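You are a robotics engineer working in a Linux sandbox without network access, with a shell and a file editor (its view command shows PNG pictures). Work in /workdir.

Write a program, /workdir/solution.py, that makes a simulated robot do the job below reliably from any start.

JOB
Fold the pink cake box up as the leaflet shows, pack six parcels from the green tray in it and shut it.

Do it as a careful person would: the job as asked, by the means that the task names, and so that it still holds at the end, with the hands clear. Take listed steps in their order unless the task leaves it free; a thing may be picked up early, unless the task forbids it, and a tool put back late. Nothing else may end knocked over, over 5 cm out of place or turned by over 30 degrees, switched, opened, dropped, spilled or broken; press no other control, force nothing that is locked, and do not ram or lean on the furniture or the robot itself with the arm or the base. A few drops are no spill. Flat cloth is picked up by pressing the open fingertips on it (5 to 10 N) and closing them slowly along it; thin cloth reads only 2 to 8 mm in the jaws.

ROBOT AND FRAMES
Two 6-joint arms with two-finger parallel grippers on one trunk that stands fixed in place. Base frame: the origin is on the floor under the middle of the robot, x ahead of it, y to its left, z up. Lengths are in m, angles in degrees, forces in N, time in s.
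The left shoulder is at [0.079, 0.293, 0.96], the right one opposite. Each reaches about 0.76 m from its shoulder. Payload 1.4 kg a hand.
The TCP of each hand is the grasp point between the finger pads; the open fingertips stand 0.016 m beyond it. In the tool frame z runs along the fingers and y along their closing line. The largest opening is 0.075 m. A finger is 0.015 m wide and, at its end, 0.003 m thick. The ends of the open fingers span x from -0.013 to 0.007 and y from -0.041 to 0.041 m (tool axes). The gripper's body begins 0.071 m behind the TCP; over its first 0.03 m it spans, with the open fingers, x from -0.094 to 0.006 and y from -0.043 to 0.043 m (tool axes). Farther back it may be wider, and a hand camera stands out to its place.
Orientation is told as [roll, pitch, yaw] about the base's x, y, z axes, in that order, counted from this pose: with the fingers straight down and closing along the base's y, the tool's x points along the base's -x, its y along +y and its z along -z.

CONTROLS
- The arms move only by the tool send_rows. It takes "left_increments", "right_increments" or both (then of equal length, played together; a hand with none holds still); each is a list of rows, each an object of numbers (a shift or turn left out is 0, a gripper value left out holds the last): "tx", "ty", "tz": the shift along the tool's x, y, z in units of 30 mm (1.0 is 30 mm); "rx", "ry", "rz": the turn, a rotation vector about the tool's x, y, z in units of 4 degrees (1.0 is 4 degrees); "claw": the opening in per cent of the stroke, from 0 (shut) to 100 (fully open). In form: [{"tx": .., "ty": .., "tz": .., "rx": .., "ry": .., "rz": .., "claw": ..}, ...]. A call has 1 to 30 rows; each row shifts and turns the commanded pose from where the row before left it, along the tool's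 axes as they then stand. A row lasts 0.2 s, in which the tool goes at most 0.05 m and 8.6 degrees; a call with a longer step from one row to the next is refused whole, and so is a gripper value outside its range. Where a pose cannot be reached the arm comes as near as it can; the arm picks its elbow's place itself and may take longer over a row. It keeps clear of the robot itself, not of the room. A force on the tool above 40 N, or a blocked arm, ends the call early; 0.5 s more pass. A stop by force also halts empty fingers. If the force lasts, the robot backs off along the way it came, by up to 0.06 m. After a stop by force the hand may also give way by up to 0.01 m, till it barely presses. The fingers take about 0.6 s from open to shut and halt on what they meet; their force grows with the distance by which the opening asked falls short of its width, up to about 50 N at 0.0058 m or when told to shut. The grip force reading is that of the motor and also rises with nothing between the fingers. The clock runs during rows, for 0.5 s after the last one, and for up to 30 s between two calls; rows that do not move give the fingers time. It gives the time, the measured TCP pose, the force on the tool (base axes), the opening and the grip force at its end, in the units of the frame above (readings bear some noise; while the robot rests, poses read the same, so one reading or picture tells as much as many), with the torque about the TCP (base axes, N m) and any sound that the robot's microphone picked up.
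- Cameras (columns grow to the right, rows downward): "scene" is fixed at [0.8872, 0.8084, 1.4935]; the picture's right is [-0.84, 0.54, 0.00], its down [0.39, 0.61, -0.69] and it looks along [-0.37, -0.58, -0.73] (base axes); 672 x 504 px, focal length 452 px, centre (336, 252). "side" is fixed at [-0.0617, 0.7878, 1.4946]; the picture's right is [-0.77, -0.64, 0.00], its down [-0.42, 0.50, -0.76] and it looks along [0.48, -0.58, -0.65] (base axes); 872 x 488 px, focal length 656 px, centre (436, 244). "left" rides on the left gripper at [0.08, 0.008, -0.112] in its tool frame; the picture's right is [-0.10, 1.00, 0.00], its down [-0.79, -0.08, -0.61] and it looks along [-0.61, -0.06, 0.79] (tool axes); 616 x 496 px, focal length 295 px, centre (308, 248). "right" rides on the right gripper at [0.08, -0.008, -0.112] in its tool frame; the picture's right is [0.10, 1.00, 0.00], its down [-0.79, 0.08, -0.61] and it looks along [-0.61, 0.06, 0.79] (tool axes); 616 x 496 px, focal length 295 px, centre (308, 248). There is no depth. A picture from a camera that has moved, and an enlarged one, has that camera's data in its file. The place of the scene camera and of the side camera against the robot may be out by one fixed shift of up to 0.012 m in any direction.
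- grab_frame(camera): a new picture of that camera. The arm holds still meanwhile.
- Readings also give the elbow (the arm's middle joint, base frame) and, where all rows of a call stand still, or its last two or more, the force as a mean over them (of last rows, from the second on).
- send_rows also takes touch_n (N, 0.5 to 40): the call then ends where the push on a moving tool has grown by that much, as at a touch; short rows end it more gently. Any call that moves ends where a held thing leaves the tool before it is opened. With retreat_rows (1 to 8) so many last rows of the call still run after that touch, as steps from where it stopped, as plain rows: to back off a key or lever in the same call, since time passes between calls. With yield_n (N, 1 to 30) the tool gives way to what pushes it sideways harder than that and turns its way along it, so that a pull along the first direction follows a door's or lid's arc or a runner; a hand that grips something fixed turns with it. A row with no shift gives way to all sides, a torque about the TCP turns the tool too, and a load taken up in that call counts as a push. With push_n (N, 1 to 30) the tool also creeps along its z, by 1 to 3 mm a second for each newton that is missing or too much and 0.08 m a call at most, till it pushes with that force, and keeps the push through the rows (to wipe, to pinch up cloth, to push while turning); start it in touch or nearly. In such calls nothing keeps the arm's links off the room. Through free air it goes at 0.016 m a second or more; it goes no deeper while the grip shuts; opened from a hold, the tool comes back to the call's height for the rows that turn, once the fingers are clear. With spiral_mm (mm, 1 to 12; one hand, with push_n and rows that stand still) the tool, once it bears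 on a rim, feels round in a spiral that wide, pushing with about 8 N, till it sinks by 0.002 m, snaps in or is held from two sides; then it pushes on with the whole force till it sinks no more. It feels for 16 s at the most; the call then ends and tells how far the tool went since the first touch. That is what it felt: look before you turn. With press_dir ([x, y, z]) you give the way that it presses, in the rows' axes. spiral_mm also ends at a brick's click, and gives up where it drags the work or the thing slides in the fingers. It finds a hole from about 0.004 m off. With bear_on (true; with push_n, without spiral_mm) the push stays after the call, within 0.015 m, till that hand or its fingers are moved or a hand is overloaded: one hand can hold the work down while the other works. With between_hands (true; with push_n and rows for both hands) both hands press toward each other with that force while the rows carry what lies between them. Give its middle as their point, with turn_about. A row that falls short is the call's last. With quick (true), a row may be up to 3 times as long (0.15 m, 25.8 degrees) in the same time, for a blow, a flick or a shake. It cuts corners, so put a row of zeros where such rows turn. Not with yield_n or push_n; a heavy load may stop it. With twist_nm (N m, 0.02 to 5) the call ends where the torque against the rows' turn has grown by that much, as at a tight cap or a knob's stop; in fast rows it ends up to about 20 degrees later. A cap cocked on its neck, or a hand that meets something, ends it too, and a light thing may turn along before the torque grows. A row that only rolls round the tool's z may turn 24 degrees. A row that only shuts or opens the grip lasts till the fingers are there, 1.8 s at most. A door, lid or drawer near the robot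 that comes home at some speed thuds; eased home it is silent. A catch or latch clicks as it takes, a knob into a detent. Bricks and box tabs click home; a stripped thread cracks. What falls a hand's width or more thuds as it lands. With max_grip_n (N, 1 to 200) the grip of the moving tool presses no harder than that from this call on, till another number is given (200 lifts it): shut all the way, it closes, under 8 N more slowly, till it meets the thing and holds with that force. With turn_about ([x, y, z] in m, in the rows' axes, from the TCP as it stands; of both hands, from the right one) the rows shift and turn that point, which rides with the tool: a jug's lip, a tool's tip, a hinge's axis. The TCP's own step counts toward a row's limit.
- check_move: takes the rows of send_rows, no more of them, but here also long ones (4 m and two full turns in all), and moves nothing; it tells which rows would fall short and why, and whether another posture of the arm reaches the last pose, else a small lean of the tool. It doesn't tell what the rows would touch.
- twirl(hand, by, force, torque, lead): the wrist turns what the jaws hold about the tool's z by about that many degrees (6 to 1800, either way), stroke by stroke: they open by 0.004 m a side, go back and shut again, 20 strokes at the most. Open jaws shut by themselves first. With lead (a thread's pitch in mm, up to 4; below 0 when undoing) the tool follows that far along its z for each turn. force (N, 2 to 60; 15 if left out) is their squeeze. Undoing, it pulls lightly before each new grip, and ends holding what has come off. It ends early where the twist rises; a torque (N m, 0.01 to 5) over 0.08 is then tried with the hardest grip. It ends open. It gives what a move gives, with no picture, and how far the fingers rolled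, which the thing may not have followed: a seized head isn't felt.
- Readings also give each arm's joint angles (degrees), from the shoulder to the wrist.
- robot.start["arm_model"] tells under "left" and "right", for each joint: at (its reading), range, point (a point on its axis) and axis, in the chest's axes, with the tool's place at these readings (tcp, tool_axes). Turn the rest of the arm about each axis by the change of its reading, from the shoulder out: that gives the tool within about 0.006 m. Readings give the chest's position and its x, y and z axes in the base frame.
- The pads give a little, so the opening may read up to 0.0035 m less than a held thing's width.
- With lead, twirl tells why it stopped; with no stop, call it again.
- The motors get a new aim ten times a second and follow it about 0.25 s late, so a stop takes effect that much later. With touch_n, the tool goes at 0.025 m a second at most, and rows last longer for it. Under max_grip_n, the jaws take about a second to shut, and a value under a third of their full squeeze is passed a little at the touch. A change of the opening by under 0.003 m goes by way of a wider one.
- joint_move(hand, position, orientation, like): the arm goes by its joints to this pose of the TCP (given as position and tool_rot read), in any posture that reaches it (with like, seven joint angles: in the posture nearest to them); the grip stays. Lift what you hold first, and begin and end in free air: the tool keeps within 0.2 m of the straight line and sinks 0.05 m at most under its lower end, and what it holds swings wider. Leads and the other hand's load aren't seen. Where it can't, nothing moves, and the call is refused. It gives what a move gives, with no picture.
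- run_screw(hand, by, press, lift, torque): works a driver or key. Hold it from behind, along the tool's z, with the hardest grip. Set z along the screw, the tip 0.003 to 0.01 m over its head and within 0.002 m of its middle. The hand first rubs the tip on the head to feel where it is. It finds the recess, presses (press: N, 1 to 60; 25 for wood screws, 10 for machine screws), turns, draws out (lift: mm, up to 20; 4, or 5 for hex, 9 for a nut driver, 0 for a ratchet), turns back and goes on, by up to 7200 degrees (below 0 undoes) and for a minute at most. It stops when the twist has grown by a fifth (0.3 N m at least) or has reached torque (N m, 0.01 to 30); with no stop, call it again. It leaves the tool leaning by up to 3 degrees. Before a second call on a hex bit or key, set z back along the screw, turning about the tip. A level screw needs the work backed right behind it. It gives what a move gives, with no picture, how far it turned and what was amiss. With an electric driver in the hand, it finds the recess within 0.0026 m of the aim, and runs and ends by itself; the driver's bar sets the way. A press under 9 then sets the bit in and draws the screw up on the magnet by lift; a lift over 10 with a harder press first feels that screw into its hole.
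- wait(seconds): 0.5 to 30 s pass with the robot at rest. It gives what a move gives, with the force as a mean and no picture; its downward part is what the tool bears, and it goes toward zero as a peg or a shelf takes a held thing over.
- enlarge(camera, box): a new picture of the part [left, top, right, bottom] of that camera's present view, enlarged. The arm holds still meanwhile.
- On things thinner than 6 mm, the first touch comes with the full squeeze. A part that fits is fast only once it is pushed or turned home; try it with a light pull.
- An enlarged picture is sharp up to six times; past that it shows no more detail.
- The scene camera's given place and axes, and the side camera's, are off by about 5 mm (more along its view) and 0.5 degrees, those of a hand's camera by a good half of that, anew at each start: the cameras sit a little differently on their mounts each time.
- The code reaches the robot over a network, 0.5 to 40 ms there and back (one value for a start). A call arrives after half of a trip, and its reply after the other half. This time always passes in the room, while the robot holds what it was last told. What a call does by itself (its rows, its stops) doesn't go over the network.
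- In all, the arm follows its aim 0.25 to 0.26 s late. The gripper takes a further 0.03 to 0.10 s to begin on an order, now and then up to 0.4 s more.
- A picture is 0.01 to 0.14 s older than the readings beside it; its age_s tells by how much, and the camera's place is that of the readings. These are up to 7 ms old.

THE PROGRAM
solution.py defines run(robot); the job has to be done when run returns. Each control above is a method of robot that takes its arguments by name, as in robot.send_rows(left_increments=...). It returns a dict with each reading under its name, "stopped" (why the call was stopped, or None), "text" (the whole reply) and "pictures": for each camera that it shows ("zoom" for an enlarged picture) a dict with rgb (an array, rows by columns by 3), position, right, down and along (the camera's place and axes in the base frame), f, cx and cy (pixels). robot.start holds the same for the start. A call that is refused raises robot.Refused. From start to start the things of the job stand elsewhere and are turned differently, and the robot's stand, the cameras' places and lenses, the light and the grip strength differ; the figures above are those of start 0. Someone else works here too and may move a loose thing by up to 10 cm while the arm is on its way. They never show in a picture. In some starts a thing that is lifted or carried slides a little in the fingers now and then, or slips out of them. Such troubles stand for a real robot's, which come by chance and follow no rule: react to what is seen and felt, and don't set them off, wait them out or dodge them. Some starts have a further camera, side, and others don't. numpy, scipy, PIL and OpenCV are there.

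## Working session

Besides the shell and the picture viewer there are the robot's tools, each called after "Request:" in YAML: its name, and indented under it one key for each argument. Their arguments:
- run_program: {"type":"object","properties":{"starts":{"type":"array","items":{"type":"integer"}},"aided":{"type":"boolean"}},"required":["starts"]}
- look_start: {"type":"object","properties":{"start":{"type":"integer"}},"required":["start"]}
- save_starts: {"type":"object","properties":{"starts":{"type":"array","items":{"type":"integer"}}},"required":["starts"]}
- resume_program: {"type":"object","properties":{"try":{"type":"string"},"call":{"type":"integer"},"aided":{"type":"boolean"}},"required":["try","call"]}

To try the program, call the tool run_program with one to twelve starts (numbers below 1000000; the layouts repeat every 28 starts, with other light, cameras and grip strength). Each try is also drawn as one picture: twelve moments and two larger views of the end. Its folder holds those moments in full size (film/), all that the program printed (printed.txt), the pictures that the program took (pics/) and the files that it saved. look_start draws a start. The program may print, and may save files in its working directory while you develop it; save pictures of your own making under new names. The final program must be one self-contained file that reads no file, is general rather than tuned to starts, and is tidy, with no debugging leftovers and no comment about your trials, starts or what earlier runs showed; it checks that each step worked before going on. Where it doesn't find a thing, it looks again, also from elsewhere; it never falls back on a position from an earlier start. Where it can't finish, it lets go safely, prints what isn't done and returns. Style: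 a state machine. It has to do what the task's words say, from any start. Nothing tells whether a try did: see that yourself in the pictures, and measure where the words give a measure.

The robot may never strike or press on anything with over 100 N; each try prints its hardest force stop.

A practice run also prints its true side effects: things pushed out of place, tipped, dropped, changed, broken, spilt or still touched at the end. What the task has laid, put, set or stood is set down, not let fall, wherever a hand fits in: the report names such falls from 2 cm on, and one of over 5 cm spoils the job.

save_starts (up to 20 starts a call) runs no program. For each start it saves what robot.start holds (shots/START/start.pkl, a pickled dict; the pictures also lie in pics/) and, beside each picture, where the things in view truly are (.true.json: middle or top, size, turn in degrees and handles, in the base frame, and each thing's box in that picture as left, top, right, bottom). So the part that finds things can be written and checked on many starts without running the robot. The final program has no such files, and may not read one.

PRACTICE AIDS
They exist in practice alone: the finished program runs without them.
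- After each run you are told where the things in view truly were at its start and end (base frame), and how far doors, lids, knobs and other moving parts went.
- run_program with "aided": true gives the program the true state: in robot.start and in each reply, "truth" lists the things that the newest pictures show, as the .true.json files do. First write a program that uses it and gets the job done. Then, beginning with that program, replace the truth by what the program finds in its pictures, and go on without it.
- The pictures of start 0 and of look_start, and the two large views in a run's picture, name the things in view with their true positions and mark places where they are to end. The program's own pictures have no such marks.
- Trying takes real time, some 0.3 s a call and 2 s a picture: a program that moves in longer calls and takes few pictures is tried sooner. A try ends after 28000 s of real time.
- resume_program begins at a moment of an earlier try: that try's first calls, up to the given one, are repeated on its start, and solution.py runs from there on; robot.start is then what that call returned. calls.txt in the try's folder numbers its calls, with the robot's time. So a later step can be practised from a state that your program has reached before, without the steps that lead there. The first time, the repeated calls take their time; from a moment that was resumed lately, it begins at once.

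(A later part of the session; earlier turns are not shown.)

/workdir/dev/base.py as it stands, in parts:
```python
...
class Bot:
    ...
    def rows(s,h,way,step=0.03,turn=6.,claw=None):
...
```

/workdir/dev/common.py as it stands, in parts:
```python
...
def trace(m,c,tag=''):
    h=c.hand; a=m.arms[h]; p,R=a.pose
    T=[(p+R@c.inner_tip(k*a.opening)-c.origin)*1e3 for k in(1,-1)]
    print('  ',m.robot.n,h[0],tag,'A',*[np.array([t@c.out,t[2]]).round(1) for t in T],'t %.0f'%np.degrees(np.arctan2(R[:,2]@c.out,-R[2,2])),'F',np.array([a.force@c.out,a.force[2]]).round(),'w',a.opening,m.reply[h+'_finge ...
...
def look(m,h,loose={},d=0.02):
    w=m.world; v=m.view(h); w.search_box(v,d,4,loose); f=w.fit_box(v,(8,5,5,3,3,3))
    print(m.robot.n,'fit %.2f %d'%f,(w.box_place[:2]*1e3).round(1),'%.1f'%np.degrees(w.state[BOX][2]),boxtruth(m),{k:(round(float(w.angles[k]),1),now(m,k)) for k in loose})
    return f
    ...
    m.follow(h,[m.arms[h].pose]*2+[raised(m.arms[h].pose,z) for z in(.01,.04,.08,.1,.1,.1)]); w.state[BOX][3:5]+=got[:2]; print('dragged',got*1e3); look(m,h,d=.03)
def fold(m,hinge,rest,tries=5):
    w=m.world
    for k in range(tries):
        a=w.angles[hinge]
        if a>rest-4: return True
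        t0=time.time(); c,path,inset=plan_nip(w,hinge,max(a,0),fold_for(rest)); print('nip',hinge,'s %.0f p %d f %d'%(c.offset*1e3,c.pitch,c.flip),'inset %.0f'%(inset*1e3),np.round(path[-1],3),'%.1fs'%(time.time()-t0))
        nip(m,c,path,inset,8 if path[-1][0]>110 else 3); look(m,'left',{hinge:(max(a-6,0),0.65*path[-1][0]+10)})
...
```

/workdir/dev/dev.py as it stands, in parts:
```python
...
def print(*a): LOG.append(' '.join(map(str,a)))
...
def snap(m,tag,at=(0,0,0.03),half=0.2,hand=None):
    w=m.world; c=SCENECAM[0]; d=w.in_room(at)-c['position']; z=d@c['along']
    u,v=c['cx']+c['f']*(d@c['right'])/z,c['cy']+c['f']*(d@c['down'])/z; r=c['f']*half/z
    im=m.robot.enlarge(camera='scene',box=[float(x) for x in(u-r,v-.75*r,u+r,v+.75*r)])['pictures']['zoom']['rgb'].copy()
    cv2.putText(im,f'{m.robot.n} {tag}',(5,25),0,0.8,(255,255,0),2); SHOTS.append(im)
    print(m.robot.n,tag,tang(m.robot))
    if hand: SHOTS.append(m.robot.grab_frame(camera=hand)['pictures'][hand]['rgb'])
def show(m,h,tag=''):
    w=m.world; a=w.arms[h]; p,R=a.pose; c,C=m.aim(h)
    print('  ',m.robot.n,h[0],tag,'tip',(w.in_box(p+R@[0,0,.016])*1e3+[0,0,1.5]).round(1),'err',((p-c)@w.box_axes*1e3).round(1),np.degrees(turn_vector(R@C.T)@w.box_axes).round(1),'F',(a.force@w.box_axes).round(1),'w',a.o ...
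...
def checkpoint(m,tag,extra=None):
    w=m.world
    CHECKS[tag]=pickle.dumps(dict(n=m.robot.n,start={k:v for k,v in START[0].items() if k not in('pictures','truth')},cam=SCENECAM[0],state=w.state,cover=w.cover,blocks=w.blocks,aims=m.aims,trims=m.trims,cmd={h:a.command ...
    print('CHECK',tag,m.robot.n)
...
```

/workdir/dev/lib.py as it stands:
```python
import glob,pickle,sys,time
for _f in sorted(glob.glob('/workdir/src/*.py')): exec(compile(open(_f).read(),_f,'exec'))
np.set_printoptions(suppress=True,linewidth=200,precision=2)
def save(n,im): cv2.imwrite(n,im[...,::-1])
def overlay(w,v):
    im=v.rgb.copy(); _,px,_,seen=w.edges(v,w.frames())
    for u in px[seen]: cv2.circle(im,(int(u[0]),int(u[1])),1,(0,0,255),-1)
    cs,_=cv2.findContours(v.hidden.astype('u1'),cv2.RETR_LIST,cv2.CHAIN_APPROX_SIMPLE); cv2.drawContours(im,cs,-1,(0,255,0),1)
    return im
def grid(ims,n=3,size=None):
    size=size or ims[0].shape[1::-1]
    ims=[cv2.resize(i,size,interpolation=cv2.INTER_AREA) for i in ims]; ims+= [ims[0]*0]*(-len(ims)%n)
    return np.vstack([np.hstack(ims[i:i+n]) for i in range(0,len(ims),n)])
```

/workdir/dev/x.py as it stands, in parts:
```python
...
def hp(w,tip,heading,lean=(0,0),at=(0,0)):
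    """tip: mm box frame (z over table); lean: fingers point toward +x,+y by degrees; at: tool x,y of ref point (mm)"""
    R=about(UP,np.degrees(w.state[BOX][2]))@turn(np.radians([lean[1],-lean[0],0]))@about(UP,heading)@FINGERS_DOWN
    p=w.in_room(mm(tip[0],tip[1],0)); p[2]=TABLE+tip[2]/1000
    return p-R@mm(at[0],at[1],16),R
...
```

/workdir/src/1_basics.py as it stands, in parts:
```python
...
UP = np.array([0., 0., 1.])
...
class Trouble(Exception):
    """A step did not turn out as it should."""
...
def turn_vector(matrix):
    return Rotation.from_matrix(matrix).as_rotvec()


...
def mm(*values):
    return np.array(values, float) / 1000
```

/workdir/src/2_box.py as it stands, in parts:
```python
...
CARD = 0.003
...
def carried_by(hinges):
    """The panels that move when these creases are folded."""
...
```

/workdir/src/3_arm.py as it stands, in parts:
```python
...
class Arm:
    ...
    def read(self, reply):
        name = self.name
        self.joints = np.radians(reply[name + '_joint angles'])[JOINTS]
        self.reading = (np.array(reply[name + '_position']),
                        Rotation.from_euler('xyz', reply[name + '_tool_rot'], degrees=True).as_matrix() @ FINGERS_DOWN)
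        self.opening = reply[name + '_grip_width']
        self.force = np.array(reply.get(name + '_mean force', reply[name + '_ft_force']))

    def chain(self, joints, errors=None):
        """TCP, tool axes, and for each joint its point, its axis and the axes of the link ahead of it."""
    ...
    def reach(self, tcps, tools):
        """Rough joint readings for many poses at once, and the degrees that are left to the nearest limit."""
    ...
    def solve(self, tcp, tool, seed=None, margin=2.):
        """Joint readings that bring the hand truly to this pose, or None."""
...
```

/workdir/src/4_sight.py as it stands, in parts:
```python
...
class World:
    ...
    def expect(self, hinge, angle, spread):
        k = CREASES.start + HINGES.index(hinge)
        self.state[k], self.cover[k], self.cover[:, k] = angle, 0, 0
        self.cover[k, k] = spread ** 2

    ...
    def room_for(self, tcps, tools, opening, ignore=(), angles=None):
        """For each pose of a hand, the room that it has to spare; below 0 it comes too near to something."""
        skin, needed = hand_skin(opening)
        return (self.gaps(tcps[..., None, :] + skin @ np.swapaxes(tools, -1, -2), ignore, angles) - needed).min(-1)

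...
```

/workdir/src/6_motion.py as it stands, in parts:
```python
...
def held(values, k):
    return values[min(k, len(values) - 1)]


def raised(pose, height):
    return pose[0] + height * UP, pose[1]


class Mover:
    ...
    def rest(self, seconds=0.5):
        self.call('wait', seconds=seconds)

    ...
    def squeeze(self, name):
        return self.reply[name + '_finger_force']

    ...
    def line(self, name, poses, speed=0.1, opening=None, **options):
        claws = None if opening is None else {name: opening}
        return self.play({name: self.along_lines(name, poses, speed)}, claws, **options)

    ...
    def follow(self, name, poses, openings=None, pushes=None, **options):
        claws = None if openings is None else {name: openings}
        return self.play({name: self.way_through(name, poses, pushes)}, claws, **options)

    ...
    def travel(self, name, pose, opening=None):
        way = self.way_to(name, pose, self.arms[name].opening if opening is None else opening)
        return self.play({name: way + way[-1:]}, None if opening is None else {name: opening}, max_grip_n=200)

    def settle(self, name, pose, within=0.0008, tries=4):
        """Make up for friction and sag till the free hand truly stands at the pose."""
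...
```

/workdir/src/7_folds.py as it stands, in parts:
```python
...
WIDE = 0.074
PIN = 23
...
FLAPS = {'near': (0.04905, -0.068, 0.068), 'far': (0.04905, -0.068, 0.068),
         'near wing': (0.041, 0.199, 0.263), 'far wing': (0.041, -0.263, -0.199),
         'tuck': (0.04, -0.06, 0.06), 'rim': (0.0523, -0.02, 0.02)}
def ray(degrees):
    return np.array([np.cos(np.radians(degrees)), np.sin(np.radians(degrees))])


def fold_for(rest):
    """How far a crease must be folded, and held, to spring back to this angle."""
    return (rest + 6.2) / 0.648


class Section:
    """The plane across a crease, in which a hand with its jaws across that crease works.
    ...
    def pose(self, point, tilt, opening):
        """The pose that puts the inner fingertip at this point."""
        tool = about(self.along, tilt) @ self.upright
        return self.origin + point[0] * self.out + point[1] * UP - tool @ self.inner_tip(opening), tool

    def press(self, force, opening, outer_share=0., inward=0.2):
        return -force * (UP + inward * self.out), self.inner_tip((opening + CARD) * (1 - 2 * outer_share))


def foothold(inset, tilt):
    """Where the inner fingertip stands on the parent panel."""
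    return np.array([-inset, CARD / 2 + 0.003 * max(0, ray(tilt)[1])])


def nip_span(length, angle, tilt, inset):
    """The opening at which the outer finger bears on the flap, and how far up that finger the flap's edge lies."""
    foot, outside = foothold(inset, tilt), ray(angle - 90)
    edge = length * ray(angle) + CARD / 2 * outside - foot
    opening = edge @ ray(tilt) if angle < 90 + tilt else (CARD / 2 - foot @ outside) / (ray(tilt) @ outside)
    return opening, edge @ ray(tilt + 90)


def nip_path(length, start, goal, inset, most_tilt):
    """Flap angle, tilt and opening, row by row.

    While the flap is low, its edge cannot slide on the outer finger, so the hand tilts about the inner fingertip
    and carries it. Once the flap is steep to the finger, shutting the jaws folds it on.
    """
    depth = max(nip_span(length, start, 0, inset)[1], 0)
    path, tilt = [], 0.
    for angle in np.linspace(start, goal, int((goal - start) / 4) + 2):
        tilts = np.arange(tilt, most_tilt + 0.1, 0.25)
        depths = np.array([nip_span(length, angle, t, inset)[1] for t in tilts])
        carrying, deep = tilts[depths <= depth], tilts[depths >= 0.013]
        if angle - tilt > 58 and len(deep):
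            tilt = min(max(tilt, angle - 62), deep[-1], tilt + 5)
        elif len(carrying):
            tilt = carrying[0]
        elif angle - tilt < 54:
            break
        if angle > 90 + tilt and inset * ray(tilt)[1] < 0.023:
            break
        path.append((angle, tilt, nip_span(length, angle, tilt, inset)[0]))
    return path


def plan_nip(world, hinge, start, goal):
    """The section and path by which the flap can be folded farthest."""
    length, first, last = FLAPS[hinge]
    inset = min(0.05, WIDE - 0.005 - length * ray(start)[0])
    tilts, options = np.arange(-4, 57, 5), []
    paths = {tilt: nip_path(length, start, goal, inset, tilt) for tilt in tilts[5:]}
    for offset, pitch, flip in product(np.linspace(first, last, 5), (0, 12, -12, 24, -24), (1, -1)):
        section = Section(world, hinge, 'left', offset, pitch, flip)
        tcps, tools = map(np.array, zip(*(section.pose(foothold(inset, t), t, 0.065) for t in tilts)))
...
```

```bash
cd /workdir && ./p
```

```text
/workdir/runs/029_start18
dragged [-37.96  53.98   0.76]
34 fit 0.86 286 [396.  155.5] 4.6 [([0.402, 0.155], 5.0)] {}
CHECK dragged 34
nip near s 34 p 0 f 1 inset 20 [70.66 48.25  0.06] 0.3s
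   38 l touch A [-18.2   1.4] [55.3 -1. ] t -2 F [ 3. 25.] w 0.0736 0.1 = 0.2
   39 l shut A [-18.8   1.7] [49.1 -0.6] t -2 F [ 6. 24.] w 0.068 12.5 = 0.6
   40 l pressed A [-17.8   0.2] [50.2 -1.9] t -2 F [ 5. 30.] w 0.068 13.0 = 0.4
   41 l 38/65 F23 A [-22.2   1.2] [36.2 27.3] t 24 F [ 5. 22.] w 0.064 10.2 = 38.5
   42 l 57/61 F25 A [-20.1   0.7] [19.2 30.3] t 37 F [ 8. 16.] w 0.0492 0.0 = 21.9
   43 l 71/56 F26 A [-22.3  -1.2] [ 8.8 33.3] t 48 F [ 9. 20.] w 0.0465 0.1 = 21.9
   44 l held A [-22.5  -1.2] [ 8.6 33.3] t 48 F [ 8. 20.] w 0.0465 0.1 = 21.9
46 fit 0.75 191 [398.4 158.4] 4.7 [([0.405, 0.155], 4.0)] {'near': (1.7, 21.9)}
nip near s 34 p 0 f 1 inset 20 [73.39 50.5   0.06] 0.3s
   51 l touch A [-17.1   1.6] [57.1 -0.8] t -2 F [ 1. 19.] w 0.0742 0.0 = 21.9
   52 l shut A [-17.2   2. ] [45.5 -0.7] t -2 F [ 3. 15.] w 0.0627 12.3 = 22.1
   53 l pressed A [-16.4   1. ] [45.6 -0.5] t -1 F [ 6. 28.] w 0.062 8.7 = 23.1
   54 l 38/65 F25 A [-17.2   1.6] [28.6 21.9] t 24 F [ 7. 16.] w 0.0502 4.2 = 55.4
   55 l 57/61 F27 A [-19.8   0.2] [16.9 28.4] t 38 F [ 9. 18.] w 0.0462 0.1 = 67.3
   56 l 71/56 F28 A [-22.3  -1. ] [ 8.3 33.3] t 48 F [11. 19.] w 0.0459 0.0 = 75.9
   57 l 73/56 F28 A [-22.5  -1.4] [ 7.2 33.6] t 50 F [ 9. 22.] w 0.0459 0.0 = 77.0
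   58 l held A [-22.8  -1.5] [ 6.9 33.5] t 50 F [ 9. 22.] w 0.0459 0.1 = 77.0
60 fit 0.83 192 [408.6 159.7] 4.2 [([0.416, 0.157], 4.0)] {'near': (42.5, 42.8)}
nip near s 34 p 0 f 1 inset 33 [153.09  45.93   0.01] 0.3s
   63 l touch A [-28.9   1.1] [45.3  2.9] t 1 F [ 2. 21.] w 0.0742 0.1 = 42.8
   64 l shut A [-28.4   1.3] [28.4  1.5] t 0 F [ 4. 21.] w 0.0568 1.1 = 54.5
   65 l pressed A [-27.    0.1] [ 3.7 -0.4] t -1 F [ 3. 27.] w 0.0307 5.9 = 85.6
   66 l 56/66 F23 A [-30.5   0.5] [-1.7  4.5] t 8 F [ 6. 30.] w 0.029 7.1 = 99.1
   67 l 67/61 F23 A [-31.7   0.6] [-4.3  6.8] t 13 F [ 6. 26.] w 0.0281 9.6 = 106.2
   68 l 73/57 F23 A [-31.3   0.5] [-4.3  6.7] t 13 F [ 6. 28.] w 0.0277 8.8 = 106.5
   69 l 90/52 F23 A [-32.7   0.4] [-15.2   9.6] t 28 F [ 6. 22.] w 0.0198 8.3 = 135.3
   70 l 101/48 F24 A [-31.1  -0. ] [-19.7   9.6] t 40 F [ 8. 18.] w 0.0149 7.2 = 139.1
   71 l 110/43 F25 A [-31.5  -1.1] [-22.6   8.3] t 46 F [10. 19.] w 0.0129 6.5 = 140.3
   72 l 116/39 F26 A [-32.6  -1.1] [-23.7   8.2] t 46 F [-0. 19.] w 0.0129 5.9 = 140.3
   73 l 121/34 F27 A [-32.6  -1.3] [-23.8   8. ] t 47 F [ 4. 19.] w 0.0129 5.2 = 140.4
   74 l 127/29 F28 A [-32.9  -1.4] [-24.    7.9] t 47 F [ 1. 19.] w 0.0129 5.6 = 140.4
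   75 l 132/25 F28 A [-32.6  -1.7] [-24.    7.4] t 46 F [ 8. 22.] w 0.0125 5.1 = 140.5
   76 l 139/20 F28 A [-32.6  -1.7] [-24.    7.4] t 46 F [ 7. 22.] w 0.0125 5.6 = 140.5
   77 l 148/16 F28 A [-32.8  -1.5] [-24.2   7.6] t 46 F [ 7. 21.] w 0.0125 5.6 = 140.5
   78 l 153/14 F28 A [-32.9  -1.5] [-24.3   7.6] t 46 F [ 6. 21.] w 0.0125 5.6 = 140.5
   79 l held A [-33.2  -1.5] [-24.5   7.5] t 46 F [ 6. 21.] w 0.0125 5.4 = 140.5
81 fit 0.74 191 [413.8 159.3] 3.9 [([0.42, 0.157], 4.0)] {'near': (82.6, 83.7)}
CHECK near 81
82 near ls=83.7 lbe=0.7 lfe=0.6 | [([0.42, 0.157, 0.721], 4.0, 0)]
nip far s 0 p 0 f 1 inset 20 [78.54 54.75  0.05] 0.5s
   89 l touch A [-19.4   1.3] [53.8 -2.5] t -3 F [-7. 12.] w 0.0733 0.0 = 0.2
   90 l shut A [-17.4  -0.3] [47.2 -3.4] t -3 F [ 3. 16.] w 0.0647 10.3 = 0.2
   91 l pressed A [-19.9  -2.5] [44.4 -6. ] t -3 F [ 7. 24.] w 0.0644 10.4 = 0.4
   92 l 38/65 F23 A [-27.9  -3. ] [28.9 19.6] t 22 F [ 2. 26.] w 0.0611 10.5 = 34.6
   93 l 57/61 F23 A [-25.7  -3.4] [12.1 22.7] t 35 F [ 0. 23.] w 0.0459 0.0 = 19.4
   94 l 71/56 F23 A [-26.2  -4.8] [ 3.8 26.9] t 47 F [-1. 24.] w 0.0436 0.1 = 19.4
   95 l 79/54 F23 A [-25.6  -3.9] [ 0.6 31. ] t 53 F [-1. 23.] w 0.0436 0.1 = 19.4
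   96 l held A [-25.6  -3.9] [ 0.6 31. ] t 53 F [ 1. 22.] w 0.0436 0.1 = 19.4
98 fit 0.87 190 [412.9 157.4] 3.3 [([0.419, 0.157], 3.0)] {'far': (18.9, 19.4)}
nip far s 0 p 0 f 1 inset 23 [97.82 53.25  0.05] 0.4s
   103 l touch A [-23.2   0.1] [51.  -0.5] t -0 F [ 1. 13.] w 0.0742 0.1 = 19.4
   104 l shut A [-24.2  -0.9] [44.1 -1.5] t -0 F [ 4. 18.] w 0.0683 12.7 = 20.3
   105 l pressed A [-26.9  -3.4] [41.4 -4.6] t -1 F [ 2. 25.] w 0.0683 12.7 = 20.1
   106 l 44/65 F23 A [-31.6  -4.3] [30.4 11.6] t 14 F [ 3. 28.] w 0.064 8.6 = 45.1
   107 l 60/61 F23 A [-31.2  -5.1] [22.  19.8] t 25 F [ 1. 27.] w 0.0587 7.8 = 61.1
   108 l 74/56 F23 A [-23.2  -3.6] [12.8 21.5] t 35 F [ 1. 20.] w 0.0439 4.1 = 56.3
   109 l 85/52 F23 A [-24.7  -4.4] [ 6.5 25.5] t 44 F [ 6. 22.] w 0.0432 11.3 = 65.9
   110 l 96/47 F23 A [-24.6  -4.6] [ 2. 29.] t 52 F [ 6. 21.] w 0.0429 10.3 = 73.8
   111 l 98/46 F24 A [-24.8  -4.2] [ 1.3 29.8] t 53 F [ 7. 20.] w 0.0429 10.9 = 75.0
   112 l held A [-24.9  -4.2] [ 1.1 29.9] t 53 F [ 7. 19.] w 0.0429 9.7 = 75.0
114 fit 0.72 185 [400.8 155.2] 2.4 [([0.406, 0.155], 2.0)] {'far': (40.4, 41.6)}
nip far s 0 p 0 f 1 inset 32 [153.09  51.09   0.01] 0.5s
   118 l touch A [-33.    0.3] [41.2 -0.2] t -0 F [ 0. 13.] w 0.0742 0.1 = 41.6
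   119 l shut A [-32.4  -0.1] [24.  -1.7] t -2 F [ 2. 16.] w 0.0564 4.5 = 58.2
   120 l pressed A [-35.4  -2.8] [ 7.4 -4.6] t -2 F [ 1. 26.] w 0.0429 2.2 = 74.6
   121 l 55/66 F23 A [-38.7  -2.8] [-6.1  0. ] t 5 F [ 5. 28.] w 0.0327 11.6 = 97.4
   122 l 66/61 F23 A [-41.3  -4.9] [-10.9   1. ] t 11 F [ 2. 26.] w 0.031 12.0 = 106.5
   123 l 75/57 F23 A [-41.1  -4. ] [-11.6   3.3] t 14 F [ 4. 27.] w 0.0304 8.0 = 111.0
   124 l 86/52 F23 A [-41.9  -5.3] [-19.8   3.4] t 21 F [ 1. 27.] w 0.0238 11.7 = 135.1
   125 l 99/48 F23 A [-32.6  -2.6] [-22.2   5.1] t 37 F [ 1. 22.] w 0.0129 6.8 = 140.6
   126 l 109/43 F25 A [-32.   -2.5] [-25.7   4.2] t 47 F [ 8. 17.] w 0.0092 8.6 = 142.1
   127 l 117/39 F26 A [-33.8  -4. ] [-26.1   5.5] t 51 F [ 9. 19.] w 0.0122 0.0 = 139.8
   128 l 122/34 F27 A [-34.6  -4.5] [-27.8   3.6] t 50 F [ 8. 19.] w 0.0106 2.6 = 142.6
   129 l 128/29 F27 A [-34.7  -4.5] [-28.    3.6] t 50 F [ 6. 20.] w 0.0106 2.0 = 142.6
   130 l 133/25 F27 A [-35.4  -5.7] [-28.6   2.4] t 50 F [ 6. 21.] w 0.0106 1.4 = 142.6
   131 l 139/20 F27 A [-35.5  -5.7] [-28.7   2.4] t 50 F [ 6. 22.] w 0.0106 1.8 = 142.7
   132 l 146/16 F27 A [-35.5  -5.7] [-28.7   2.4] t 50 F [ 5. 22.] w 0.0106 1.7 = 142.7
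   133 l 153/13 F27 A [-35.6  -5.7] [-28.8   2.4] t 50 F [ 5. 22.] w 0.0106 2.0 = 142.7
   134 l held A [-35.7  -5.7] [-28.9   2.4] t 50 F [ 5. 22.] w 0.0106 2.1 = 142.7
136 fit 0.57 175 [395.3 156.1] 2.3 [([0.401, 0.155], 2.0)] {'far': (81.0, 84.6)}
CHECK far 136
137 far rs=84.6 rfe=-5.9 rbe=-5.8 ls=82.8 | [([0.401, 0.155, 0.721], 2.0, 0)]
```

```bash
cd /workdir
python3 - <<'E'
s=open('src/7_folds.py').read()
a=s.index("def nip_span(")
s=s[:a]+'''def nip_span(length, angle, tilt, inset):
    """The opening at which the outer finger bears on the flap, and how far up that finger the flap's edge lies."""
    foot, outside = foothold(inset, tilt), ray(angle - 90)
    edge = length * ray(angle) + CARD / 2 * outside - foot
    opening = edge @ ray(tilt) if angle < 90 + tilt else (CARD / 2 - foot @ outside) / (ray(tilt) @ outside)
    return opening, edge @ ray(tilt + 90)


def plan_nip(world, hinge, inset, wanted):
    """The handiest section across the crease, and how far the hand can tilt in it."""
    _, first, last = FLAPS[hinge]
    tilts, options = np.linspace(-4, wanted, 12), []
    for offset, pitch, flip in product(np.linspace(first, last, 5), (0, 12, -12, 24, -24), (1, -1)):
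        section = Section(world, hinge, 'left', offset, pitch, flip)
        tcps, tools = map(np.array, zip(*(section.pose(foothold(inset, t), t, 0.065) for t in tilts)))
        joints, slack = world.arms['left'].reach(tcps, tools)
        free = (slack > 5) & (np.abs(joints - joints[0]).max(1) < 2.5)
        if free[tilts < 25].all():
            free[1:] &= world.room_for(tcps[1:], tools[1:], 0.065, carried_by([hinge])) > 0
            count = int(np.cumprod(free).sum())
            if count and tilts[count - 1] > 22:
                worth = (tilts[count - 1] - 0.3 * abs(pitch) + 0.4 * min(slack[:count].min(), 20)
                         - 80 * abs(offset - (first + last) / 2))
                options.append((worth, section, tilts[count - 1]))
    if not options:
        raise Trouble(f'the {hinge} flap is out of reach')
    return max(options, key=lambda option: option[0])[1:]


def nip(mover, hinge, goal):
    """Pin the parent panel with one fingertip, and fold the flap farther with the other.

    The edge of a low flap cannot slide on the finger, so the hand tilts about the pinning fingertip and carries it
    up; a flap that stands at 40 degrees or more is folded on by the jaws. From flat, it takes three nips or so.
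    """
    length, start = FLAPS[hinge][0], max(mover.world.angles[hinge], 0)
    flat, steep = start < 8, start > 36
    inset = min(0.9 * length, WIDE - 0.005 - length * ray(start)[0])
    section, most = plan_nip(mover.world, hinge, inset, 36 if flat else 38 if steep else 52)
    hand, arm = section.hand, mover.arms[section.hand]
    span, depth = nip_span(length, start, 0, inset)
    lean, share = (-2.8, 0.2) if flat else (0., 0.)
    print('nip',hinge,'s %.0f p %d f %d inset %.0f t %.0f'%(section.offset*1e3,section.pitch,section.flip,inset*1e3,most))

    def carried(tilt):
        """The opening with the edge still as far up the finger as at first."""
        return inset * ray(tilt)[0] + np.sqrt(max(length ** 2 - (max(depth, 0) + inset * ray(tilt)[1]) ** 2, 0))

    def over(height, opening=WIDE):
        return section.pose(foothold(inset, 0) + [0, height], lean, opening)

    edge = length * ray(start)[1]
    mover.travel(hand, over(edge + 0.012), WIDE)
    mover.settle(hand, over(edge + 0.008), 0.0012, 2)
    descent = [over(height) for height in np.linspace(edge + 0.008, 0.003, int(edge / 0.012) + 2)[1:]]
    mover.follow(hand, descent + [over(0)] * 3, None,
                 [section.press(force, WIDE, share, 0) for force in [0] * (len(descent) + 1) + [5, 10]])
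    trace(mover, section, 'touch')
    tilts = np.linspace(0, most, int(most / 4.5) + 2)
    if steep:
        goal = min(goal, most + 125)
        upright = nip_span(length, min(goal, 90), 0, inset)[0] - 0.002
        openings = np.linspace(WIDE, upright, 5)[1:]
        mover.follow(hand, [over(0, held(openings, k)) for k in range(5)], [upright],
                     [section.press(16, opening) for opening in openings], max_grip_n=12)
        trace(mover, section, 'shut')
        angles = 90 + (goal - 90) * (tilts / most) ** 1.3
        spans = np.array([nip_span(length, angle, tilt, inset)[0] for angle, tilt in zip(angles, tilts)])
        limit = 14
    else:
        mover.follow(hand, [over(0, span - 0.001)] * 5, [span - 0.016],
                     [section.press(force, span, share) for force in (13, 13, 13, 16, 19)], max_grip_n=9)
        trace(mover, section, 'shut')
        spans = np.array([carried(tilt) for tilt in tilts]) + arm.opening - span
        limit = 13 if flat else 7
    for part in np.array_split(np.arange(len(tilts)), 1 if flat else 2):
        mover.follow(hand, [section.pose(foothold(inset, tilts[k]), tilts[k], spans[k]) for k in part],
                     [spans[part[-1]] - (0.0045 if steep else 0.007)], [section.press(PIN, spans[k]) for k in part],
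                     max_grip_n=limit)
        trace(mover, section, '%.0f/%.0f' % (tilts[part[-1]], spans[part[-1]] * 1e3))
    if not flat:
        mover.rest(6 if steep else 3)
        trace(mover, section, 'held')
    openings = np.linspace(arm.opening, WIDE, int((WIDE - arm.opening) / 0.016) + 2)[1:]
    tilts = np.linspace(most, 10, int(most / 8) + 2)[1:]
    mover.follow(hand, [section.pose(foothold(inset, most), most, o) for o in openings]
                 + [section.pose(foothold(inset, t) + [0, 0.003 * k], t, WIDE) for k, t in enumerate(tilts)]
                 + [section.pose([-inset, height], 10, WIDE) for height in (0.035, 0.065)],
                 openings, [section.press(PIN * part, o, 0, 0) for part, o in [(0.6, o) for o in openings]
                            + [(0.3, WIDE), (0, WIDE)]], max_grip_n=200)
    return section
'''
s=s.replace("inward=0.2)","inward=0.1)")
open('src/7_folds.py','w').write(s)
s=open('dev/common.py').read()
a=s.index("def fold(m")
s=s[:a]+'''def fold(m,hinge,rest,tries=6):
    w=m.world; goal=fold_for(rest)
    for k in range(tries):
        a=w.angles[hinge]
        if a>rest-4: return True
        c=nip(m,hinge,goal)
        for u in (-.11,-.08,-.05):
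            p=c.pose([u,.085],10,WIDE)
            if m.arms['left'].reach(*p)[1]>3: m.travel('left',p); break
        m.rest()
        for e in carried_by([hinge])-{hinge}: w.expect(e,w.angles[e],4)
        look(m,'left',{hinge:(max(a-6,0),30 if a<8 else 65 if a<36 else 110)})
        if a>36 and w.angles[hinge]>72: goal+=0.8*(rest-w.angles[hinge])/.648
import time
'''
open('dev/common.py','w').write(s)
E
cat > dev/e9.py <<'E'
def experiment(m,extra):
    w=m.world
    fold(m,'near',92); checkpoint(m,'near'); snap(m,'near')
    fold(m,'far',92); checkpoint(m,'far'); snap(m,'far')
E
./b e9 029_start18 dragged
```

```text
resume call 34
```

Request:
resume_program:
  try: "029_start18"
  call: 34
  aided: true

```text
start 18: the program ran to its end; ended at 292 s after 136 calls; force stops 1, the hardest at 40 N; side effects: none; picture: runs/030_start18/film.png
truly, at the start (base frame, m): pink cake box middle [0.433, 0.112, 0.721], turned 5.0 degrees; parcel middle [0.474, -0.32, 0.733], turned 89.0 degrees; pink cake box inside top [0.433, 0.114, 0.723], turned 5.0 degrees; parcel middle [0.481, -0.227, 0.733], turned 82.0 degrees; parcel middle [0.396, -0.315, 0.733], turned 84.0 degrees; parcel middle [0.403, -0.221, 0.733], turned 91.0 degrees; parcel middle [0.318, -0.309, 0.733], turned 88.0 degrees; parcel middle [0.325, -0.215, 0.733], turned 83.0 degrees; pink cake box left front ear middle [0.324, -0.01, 0.721], turned to -0.0 degrees (shut 90.0, open 0.0); pink cake box left side middle [0.315, 0.102, 0.721], turned to 0.0 degrees (shut 90.0, open 0.0); pink cake box front wall middle [0.443, 0.001, 0.721], turned to -0.0 degrees (shut 90.0, open 0.0); pink cake box wall top middle [0.445, -0.026, 0.721], turned to -0.0 degrees (shut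 90.0, open 0.0); pink cake box inner wall middle [0.448, -0.054, 0.721], turned to -0.0 degrees (shut 90.0, open 0.0); pink cake box left back ear middle [0.305, 0.212, 0.721], turned to 0.0 degrees (shut 90.0, open 0.0); green tray middle [0.399, -0.268, 0.726], turned 86.0 degrees; pink cake box back wall middle [0.424, 0.223, 0.721], turned to -0.0 degrees (shut 90.0, open 0.0)
truly, at the end (base frame, m): pink cake box middle [0.388, 0.15, 0.721], turned 3.0 degrees; parcel middle [0.474, -0.32, 0.733], turned 89.0 degrees; pink cake box inside top [0.388, 0.152, 0.723], turned 3.0 degrees; parcel middle [0.481, -0.227, 0.733], turned 82.0 degrees; parcel middle [0.396, -0.315, 0.733], turned 84.0 degrees; parcel middle [0.403, -0.221, 0.733], turned 91.0 degrees; parcel middle [0.318, -0.309, 0.733], turned 88.0 degrees; parcel middle [0.325, -0.215, 0.733], turned 83.0 degrees; pink cake box right side middle [0.482, 0.155, 0.746], turned to 90.6 degrees (shut 90.0, open 0.0); pink cake box left side middle [0.288, 0.145, 0.745], turned to 75.8 degrees (shut 90.0, open 0.0); pink cake box back wall middle [0.382, 0.261, 0.722], turned to 0.0 degrees (shut 90.0, open 0.0); pink cake box front wall middle [0.394, 0.039, 0.722], turned to 0.2 degrees (shut 90.0, open 0.0); pink cake box right back ear middle [0.485, 0.265, 0.746], turned to -19.8 degrees (shut 90.0, open 0.0); pink cake box right front ear middle [0.498, 0.045, 0.746], turned to -19.6 degrees (shut 90.0, open 0.0); pink cake box wall top middle [0.396, 0.011, 0.722], turned to -0.1 degrees (shut 90.0, open 0.0); pink cake box left back ear middle [0.281, 0.255, 0.745], turned to -1.0 degrees (shut 90.0, open 0.0)
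truly, parts that move: pink cake box left front ear turns from 90 (shut) to 0 (open) degrees: -0 at the start, -3 to -0 on the way, -0.9 at the end; pink cake box left side turns from 90 (shut) to 0 (open) degrees: 0 at the start, 0 to 135.9 on the way, 75.8 at the end; pink cake box front wall turns from 90 (shut) to 0 (open) degrees: -0 at the start, -0 to 0.5 on the way, 0.2 at the end; pink cake box wall top turns from 90 (shut) to 0 (open) degrees: -0 at the start, -0.1 to -0 on the way, -0.1 at the end; pink cake box inner wall turns from 90 (shut) to 0 (open) degrees: -0 at the start, -0.1 to -0 on the way, -0.1 at the end; pink cake box left back ear turns from 90 (shut) to 0 (open) degrees: 0 at the start, -3 to 0.2 on the way, -1 at the end; pink cake box back wall turns from 90 (shut) to 0 (open) degrees: -0 at the start, -0 to 0.3 on the way, 0 at the end; pink cake box left lid wing turns from 90 (shut) to 0 (open) degrees: 0 at the start, 0 to 0 on the way, 0 at the end
```

```bash
cd /workdir && ./p
```

```text
/workdir/runs/030_start18
nip near s 0 p 0 f -1 inset 20 t 36
   37 l touch A [-17.7   1.8] [55.8 -0.9] t -2 F [ 2. 21.] w 0.0736 0.2 = 0.2
   38 l shut A [-16.4   0.8] [49.8 -1.6] t -2 F [ 5. 30.] w 0.0663 9.4 = 0.1
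   39 l 36/61 A [-19.    0.7] [25.6 32.6] t 36 F [ 3. 20.] w 0.0548 0.2 = 32.8
43 fit 0.99 190 [395.5 157.6] 4.8 [([0.403, 0.156], 5.0)] {'near': (20.7, 21.1)}
nip near s 0 p 24 f -1 inset 23 t 52
   47 l touch A [-19.    1.5] [54.3  2.1] t 1 F [ 2. 24.] w 0.0733 0.1 = 21.1
   48 l shut A [-18.4   0.3] [47.3  0.5] t 0 F [ 4. 27.] w 0.0657 11.6 = 21.1
   49 l 26/59 A [-21.9   1.3] [29.8 26.2] t 25 F [ 1. 25.] w 0.0574 7.4 = 59.3
   50 l 52/47 A [-21.4   0. ] [ 6.5 35.6] t 51 F [ 7. 17.] w 0.0452 4.4 = 92.2
   51 l held A [-20.4   2. ] [ 5.4 35.4] t 52 F [ 1. 17.] w 0.0422 7.8 = 93.8
55 fit 0.97 234 [396.6 155.5] 4.9 [([0.403, 0.156], 5.0)] {'near': (29.6, 51.0)}
nip near s 0 p 24 f -1 inset 26 t 52
   59 l touch A [-20.7   0.6] [53.2  2.5] t 1 F [ 6. 28.] w 0.0739 0.2 = 51.0
   60 l shut A [-19.9   0.8] [33.9  0.8] t -0 F [ 3. 28.] w 0.0538 0.0 = 51.0
   61 l 26/44 A [-25.2   1.8] [ 6.9 17.2] t 25 F [ 3. 21.] w 0.0356 0.0 = 96.8
   62 l 52/25 A [-27.6  -0.9] [-16.3  12.9] t 51 F [ 4. 20.] w 0.0178 0.1 = 135.9
   63 l held A [-27.4  -0.6] [-16.4  13. ] t 51 F [ 5. 19.] w 0.0175 0.1 = 135.9
67 fit 0.72 234 [396.6 155.8] 4.9 [([0.403, 0.156], 5.0)] {'near': (24.4, 76.6)}
nip near s 0 p 24 f -1 inset 24 t 52
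   70 l touch A [-18.7   0.5] [54.5  2.6] t 2 F [ 4. 29.] w 0.0733 0.2 = 76.6
   71 l shut A [-17.4  -0.2] [35.3  0. ] t 0 F [ 3. 28.] w 0.0528 0.0 = 76.6
   72 l 26/45 A [-23.2   1.6] [10.1 17.7] t 25 F [ 2. 21.] w 0.037 0.1 = 94.1
   73 l 52/31 A [-25.3  -0.4] [-11.2  17. ] t 51 F [ 4. 19.] w 0.0224 0.0 = 129.1
   74 l held A [-25.3  -0.4] [-11.3  17.1] t 51 F [ 4. 19.] w 0.0224 0.1 = 129.1
78 fit 0.71 234 [396.2 155.8] 4.8 [([0.402, 0.155], 5.0)] {'near': (19.8, 76.6)}
nip near s 0 p 24 f -1 inset 23 t 52
   81 l touch A [-17.7   0.1] [56.2  2.1] t 2 F [ 5. 30.] w 0.0739 0.0 = 76.6
   82 l shut A [-16.2  -1.3] [37.3 -1.3] t -0 F [ 4. 29.] w 0.0535 0.0 = 76.6
   83 l 26/47 A [-22.3   1.3] [13.2 18.2] t 25 F [ 1. 25.] w 0.0393 0.0 = 90.8
   84 l 52/35 A [-24.4  -1. ] [-7.3 20.1] t 51 F [ 3. 22.] w 0.0271 0.1 = 123.7
   85 l held A [-24.4  -0.9] [-7.4 20.1] t 51 F [ 2. 21.] w 0.0271 0.1 = 123.6
89 fit 0.78 234 [393.2 154.3] 4.4 [([0.399, 0.155], 4.0)] {'near': (7.3, 76.6)}
nip near s 0 p 0 f -1 inset 20 t 36
   92 l touch A [-19.3   1.9] [54.2 -0.7] t -2 F [-1. 18.] w 0.0736 0.1 = 76.6
   93 l shut A [-15.5   1.3] [45.6 -1.2] t -2 F [ 0. 26.] w 0.0611 6.1 = 76.4
   94 l 36/55 A [-18.7   0.9] [19.1 28. ] t 36 F [ 5. 18.] w 0.0465 0.1 = 84.8
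98 fit 0.84 189 [388.2 155.2] 4.1 [([0.395, 0.154], 4.0)] {'near': (-7.7, 76.6)}
CHECK near 98
99 near ls=76.6 lfe=-1.0 lbe=-1.0 | [([0.395, 0.154, 0.721], 4.0, 0)]
nip far s 0 p 0 f 1 inset 20 t 36
   103 l touch A [-20.7   0.5] [52.8 -3. ] t -3 F [-2. 18.] w 0.0736 0.0 = 0.2
   104 l shut A [-20.2  -2.4] [47.8 -5.6] t -3 F [ 2. 25.] w 0.068 7.8 = 0.2
  STOP 105 stopped in row 10 (left hand): the force on the tool passed its limit at 40 N (the reading
   105 l 36/63 A [-15.8   2.3] [29.1 35.4] t 36 F [-3. 10.] w 0.0558 0.1 = 21.6
109 fit 0.83 157 [391.1 154.7] 4.4 [([0.395, 0.154], 4.0)] {'far': (14.7, 21.6)}
nip far s 0 p 0 f 1 inset 22 t 52
   113 l touch A [-24.3   0.5] [49.  -1.9] t -2 F [ 5. 15.] w 0.0733 0.0 = 21.6
   114 l shut A [-23.9  -1.2] [41.  -3.6] t -2 F [ 2. 24.] w 0.065 9.6 = 22.0
   115 l 26/60 A [-26.6  -2.6] [22.7 18. ] t 23 F [ 0. 25.] w 0.0535 6.8 = 56.2
   116 l 52/50 A [-25.9  -1.8] [ 2.8 30.5] t 49 F [ 4. 17.] w 0.0432 8.2 = 88.6
   117 l held A [-25.5  -1.8] [ 3.2 31.4] t 49 F [ 5. 16.] w 0.0439 7.4 = 85.4
121 fit 0.77 161 [384.2 154.8] 3.8 [([0.39, 0.153], 3.0)] {'far': (14.1, 46.6)}
nip far s 0 p 0 f 1 inset 21 t 52
   125 l touch A [-22.7   0.5] [50.9 -2.1] t -2 F [ 4. 13.] w 0.0736 0.0 = 46.6
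   126 l shut A [-19.9  -1. ] [34.6 -3.7] t -3 F [ 2. 23.] w 0.0545 2.1 = 46.5
   127 l 26/50 A [-27.   -2.6] [11.8 13.1] t 22 F [ 1. 26.] w 0.0419 0.1 = 86.2
   128 l 52/40 A [-27.3  -2.8] [-6.1 20.4] t 48 F [ 6. 18.] w 0.0314 0.0 = 116.9
   129 l held A [-27.1  -2.5] [-6.1 20.8] t 48 F [ 4. 18.] w 0.0314 0.1 = 116.9
133 fit 0.81 144 [389.9 154.1] 3.8 [([0.394, 0.153], 4.0)] {'far': (65.7, 65.2)}
nip far s 0 p 0 f 1 inset 44 t 38
   137 l touch A [-45.8   1.7] [28.4 -0.9] t -2 F [3. 9.] w 0.0742 0.0 = 65.2
   138 l shut A [-46.4   1. ] [-0.9 -0.5] t -2 F [ 2. 14.] w 0.0455 7.7 = 88.5
   139 l 17/42 A [-52.3  -0.7] [-14.7   8. ] t 13 F [ 4. 19.] w 0.0386 7.8 = 122.1
   140 l 38/21 A [-53.4  -1.9] [-30.5  13.6] t 34 F [ 6. 16.] w 0.0277 6.2 = 138.7
   141 l held A [-48.1   1.4] [-33.   12.1] t 35 F [ 5. 13.] w 0.0185 6.0 = 143.7
145 fit 0.72 159 [385.5 154.2] 3.5 [([0.391, 0.152], 3.0)] {'far': (82.5, 84.4)}
nip far s 0 p 0 f 1 inset 44 t 38
   149 l touch A [-46.7   1.9] [26.8 -0.5] t -2 F [1. 8.] w 0.0736 0.0 = 84.3
   150 l shut A [-46.9   0.7] [-0.4 -0.4] t -1 F [ 2. 15.] w 0.0465 9.2 = 91.1
   151 l 17/41 A [-52.   -0.4] [-16.    8.3] t 14 F [ 3. 19.] w 0.037 2.6 = 134.8
   152 l 38/14 A [-53.8  -2.3] [-32.  13.] t 35 F [ 6. 17.] w 0.0267 5.6 = 141.7
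   153 l held A [-44.4   4.2] [-35.1  11.1] t 37 F [ 5. 15.] w 0.0116 6.3 = 147.1
157 fit 0.82 159 [381.7 152.5] 2.9 [([0.386, 0.151], 3.0)] {'far': (87.0, 87.2)}
nip far s 0 p 0 f 1 inset 44 t 38
   161 l touch A [-48.6   1. ] [25.2 -1.8] t -2 F [-3. 12.] w 0.0739 0.1 = 87.2
   162 l shut A [-48.2   0.1] [-0.3 -1.3] t -2 F [-0. 20.] w 0.0479 11.4 = 91.1
   163 l 17/41 A [-52.1  -1.9] [-15.8   6.7] t 13 F [ 2. 27.] w 0.0373 3.6 = 137.7
   164 l 38/14 A [-49.3  -0.7] [-33.4  11.1] t 37 F [-1. 22.] w 0.0198 6.9 = 148.5
   165 l held A [-44.3   1.9] [-35.    8.9] t 37 F [ 3. 20.] w 0.0116 7.0 = 153.8
169 fit 0.81 146 [383.1 151.1] 3.6 [([0.388, 0.15], 3.0)] {'far': (89.7, 90.6)}
CHECK far 169
170 far rs=90.6 ls=75.8 rbe=-19.8 rfe=-19.6 lbe=-1.0 | [([0.388, 0.15, 0.721], 3.0, 0)]
```

```bash
cd /workdir && ls runs/030_start18/pics | head -40 && python3 - <<'E'
exec(open('/workdir/dev/lib.py').read())
fs=sorted(glob.glob('runs/030_start18/pics/*left.png'))
print(fs)
ims=[cv2.imread(f)[...,::-1] for f in fs]
save('pics/a.png',grid([ims[i] for i in(0,1,2,7,8,10)],3,(616,496)))
E
```

```text
045_left.json
045_left.png
056_left.json
056_left.png
072_left.json
072_left.png
087_left.json
087_left.png
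100_left.json
100_left.png
114_left.json
114_left.png
124_left.json
124_left.png
125_zoom.json
125_zoom.png
137_left.json
137_left.png
151_left.json
151_left.png
164_left.json
164_left.png
178_left.json
178_left.png
191_left.json
191_left.png
205_left.json
205_left.png
206_zoom.json
206_zoom.png
['runs/030_start18/pics/045_left.png', 'runs/030_start18/pics/056_left.png', 'runs/030_start18/pics/072_left.png', 'runs/030_start18/pics/087_left.png', 'runs/030_start18/pics/100_left.png', 'runs/030_start18/pics/114_left.png', 'runs/030_start18/pics/124_left.png', 'runs/030_start18/pics/137_left.png', 'runs/030_start18/pics/151_left.png', 'runs/030_start18/pics/164_left.png', 'runs/030_start18/pics/178_left.png', 'runs/030_start18/pics/191_left.png', 'runs/030_start18/pics/205_left.png']
```

View /workdir/pics/a.png

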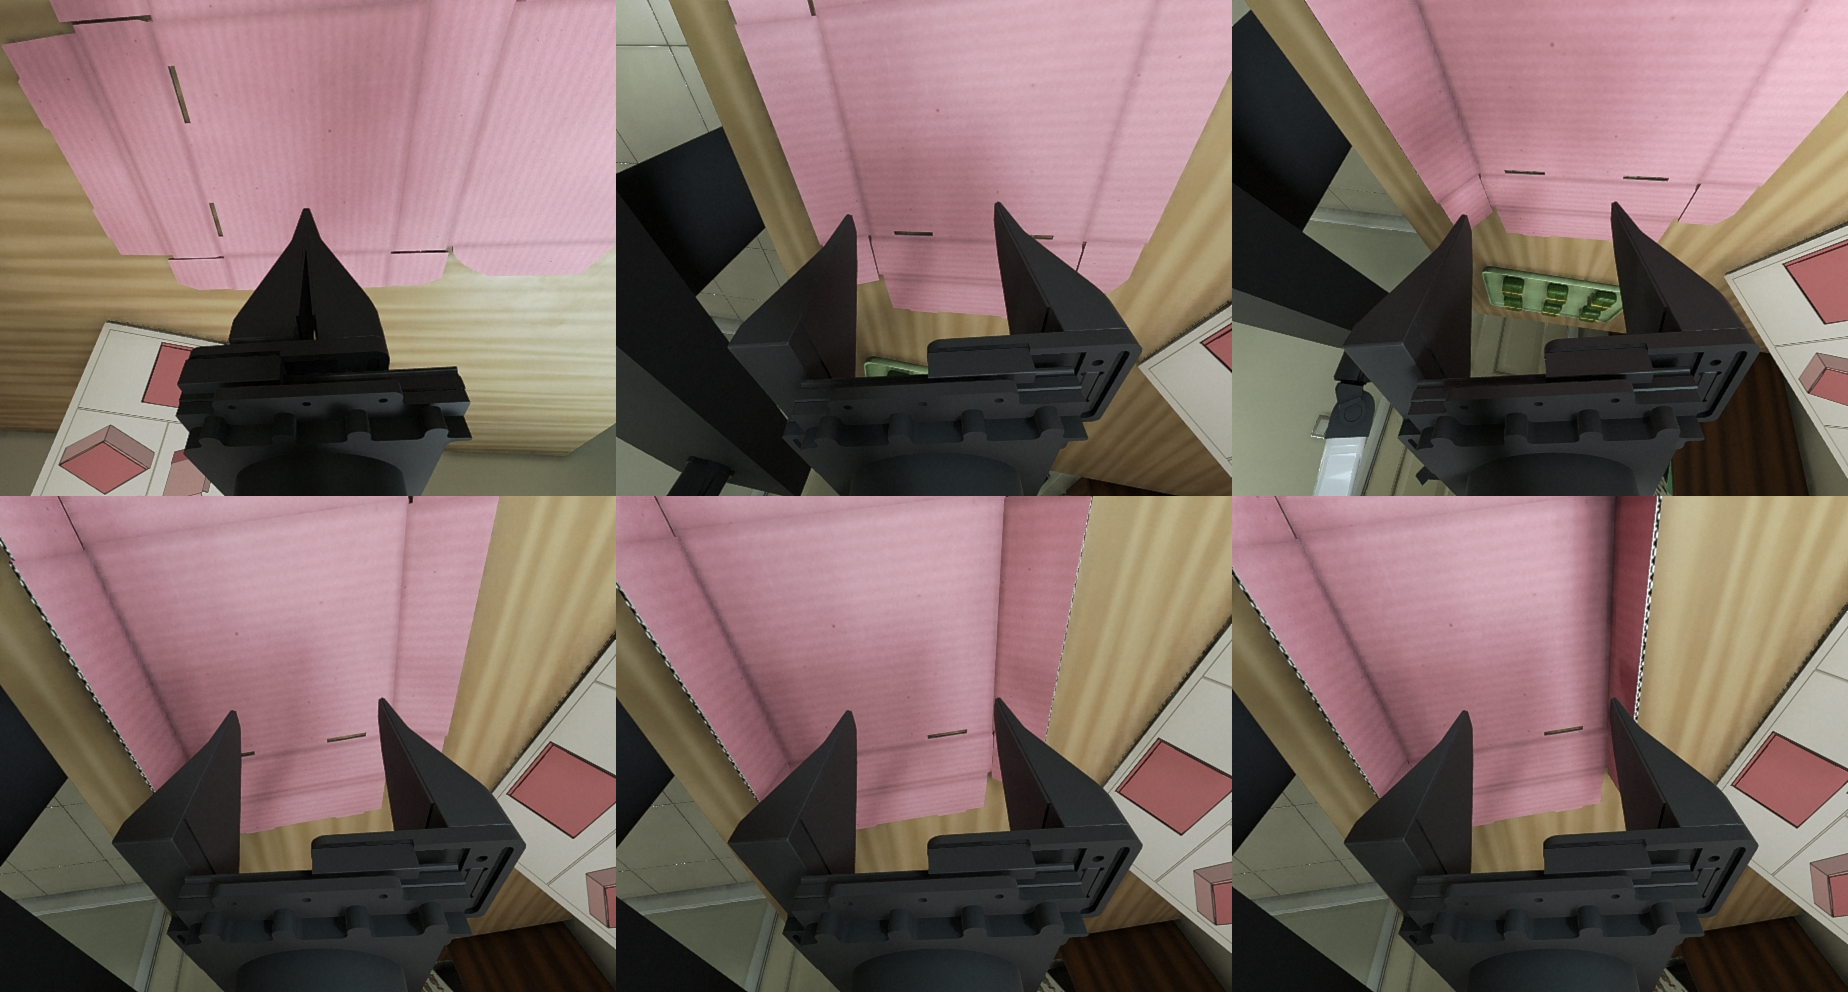

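```bash
cd /workdir
cat > dev/e11.py <<'E'
def check(m,h,poses):
    a=m.arms[h]; keep=a.command,m.aims[h]; rows=[]
    for p in poses:
        j=a.solve(*p)
        if j is None: print('no ik'); continue
        (p0,r0),(p1,r1)=a.command,a.chain(j)[:2]; a.command=p1,r1
        rows.append(dict(zip(('tx','ty','tz','rx','ry','rz'),map(float,np.r_[(p1-p0)@r0/.03,np.degrees(turn_vector(r0.T@r1))/4]))))
    a.command,m.aims[h]=keep
    r=m.robot._r.check_move(**{h+'_increments':rows}); m.robot.n+=1; print(r['text'][:600])
def experiment(m,extra):
    w=m.world
    m.travel('left',hp(w,(0,150,90),0),0.)
    p=hp(w,(0,-165,3),60,(10,35)); m.travel('right',raised(p,.01),0.); m.follow('right',[p]*4,None,[(-UP*k,mm(0,0,16)) for k in(0,5,10)]); show(m,'right')
    for hd in (0,90,-90):
        print('heading',hd); check(m,'left',[hp(w,(0,y,70),hd) for y in range(100,-161,-20)])
    print('lean'); check(m,'left',[hp(w,(0,y,70),0,(0,-25)) for y in range(100,-161,-20)])
    for y in (0,-40,-70,-100,-120,-140):
        r=m.line('left',[hp(w,(0,y,60),0,(0,-10))],.06); show(m,'left',str(y))
        if r: break
    snap(m,'near')
E
./b e11 029_start18 far
```

```text
resume call 136
```

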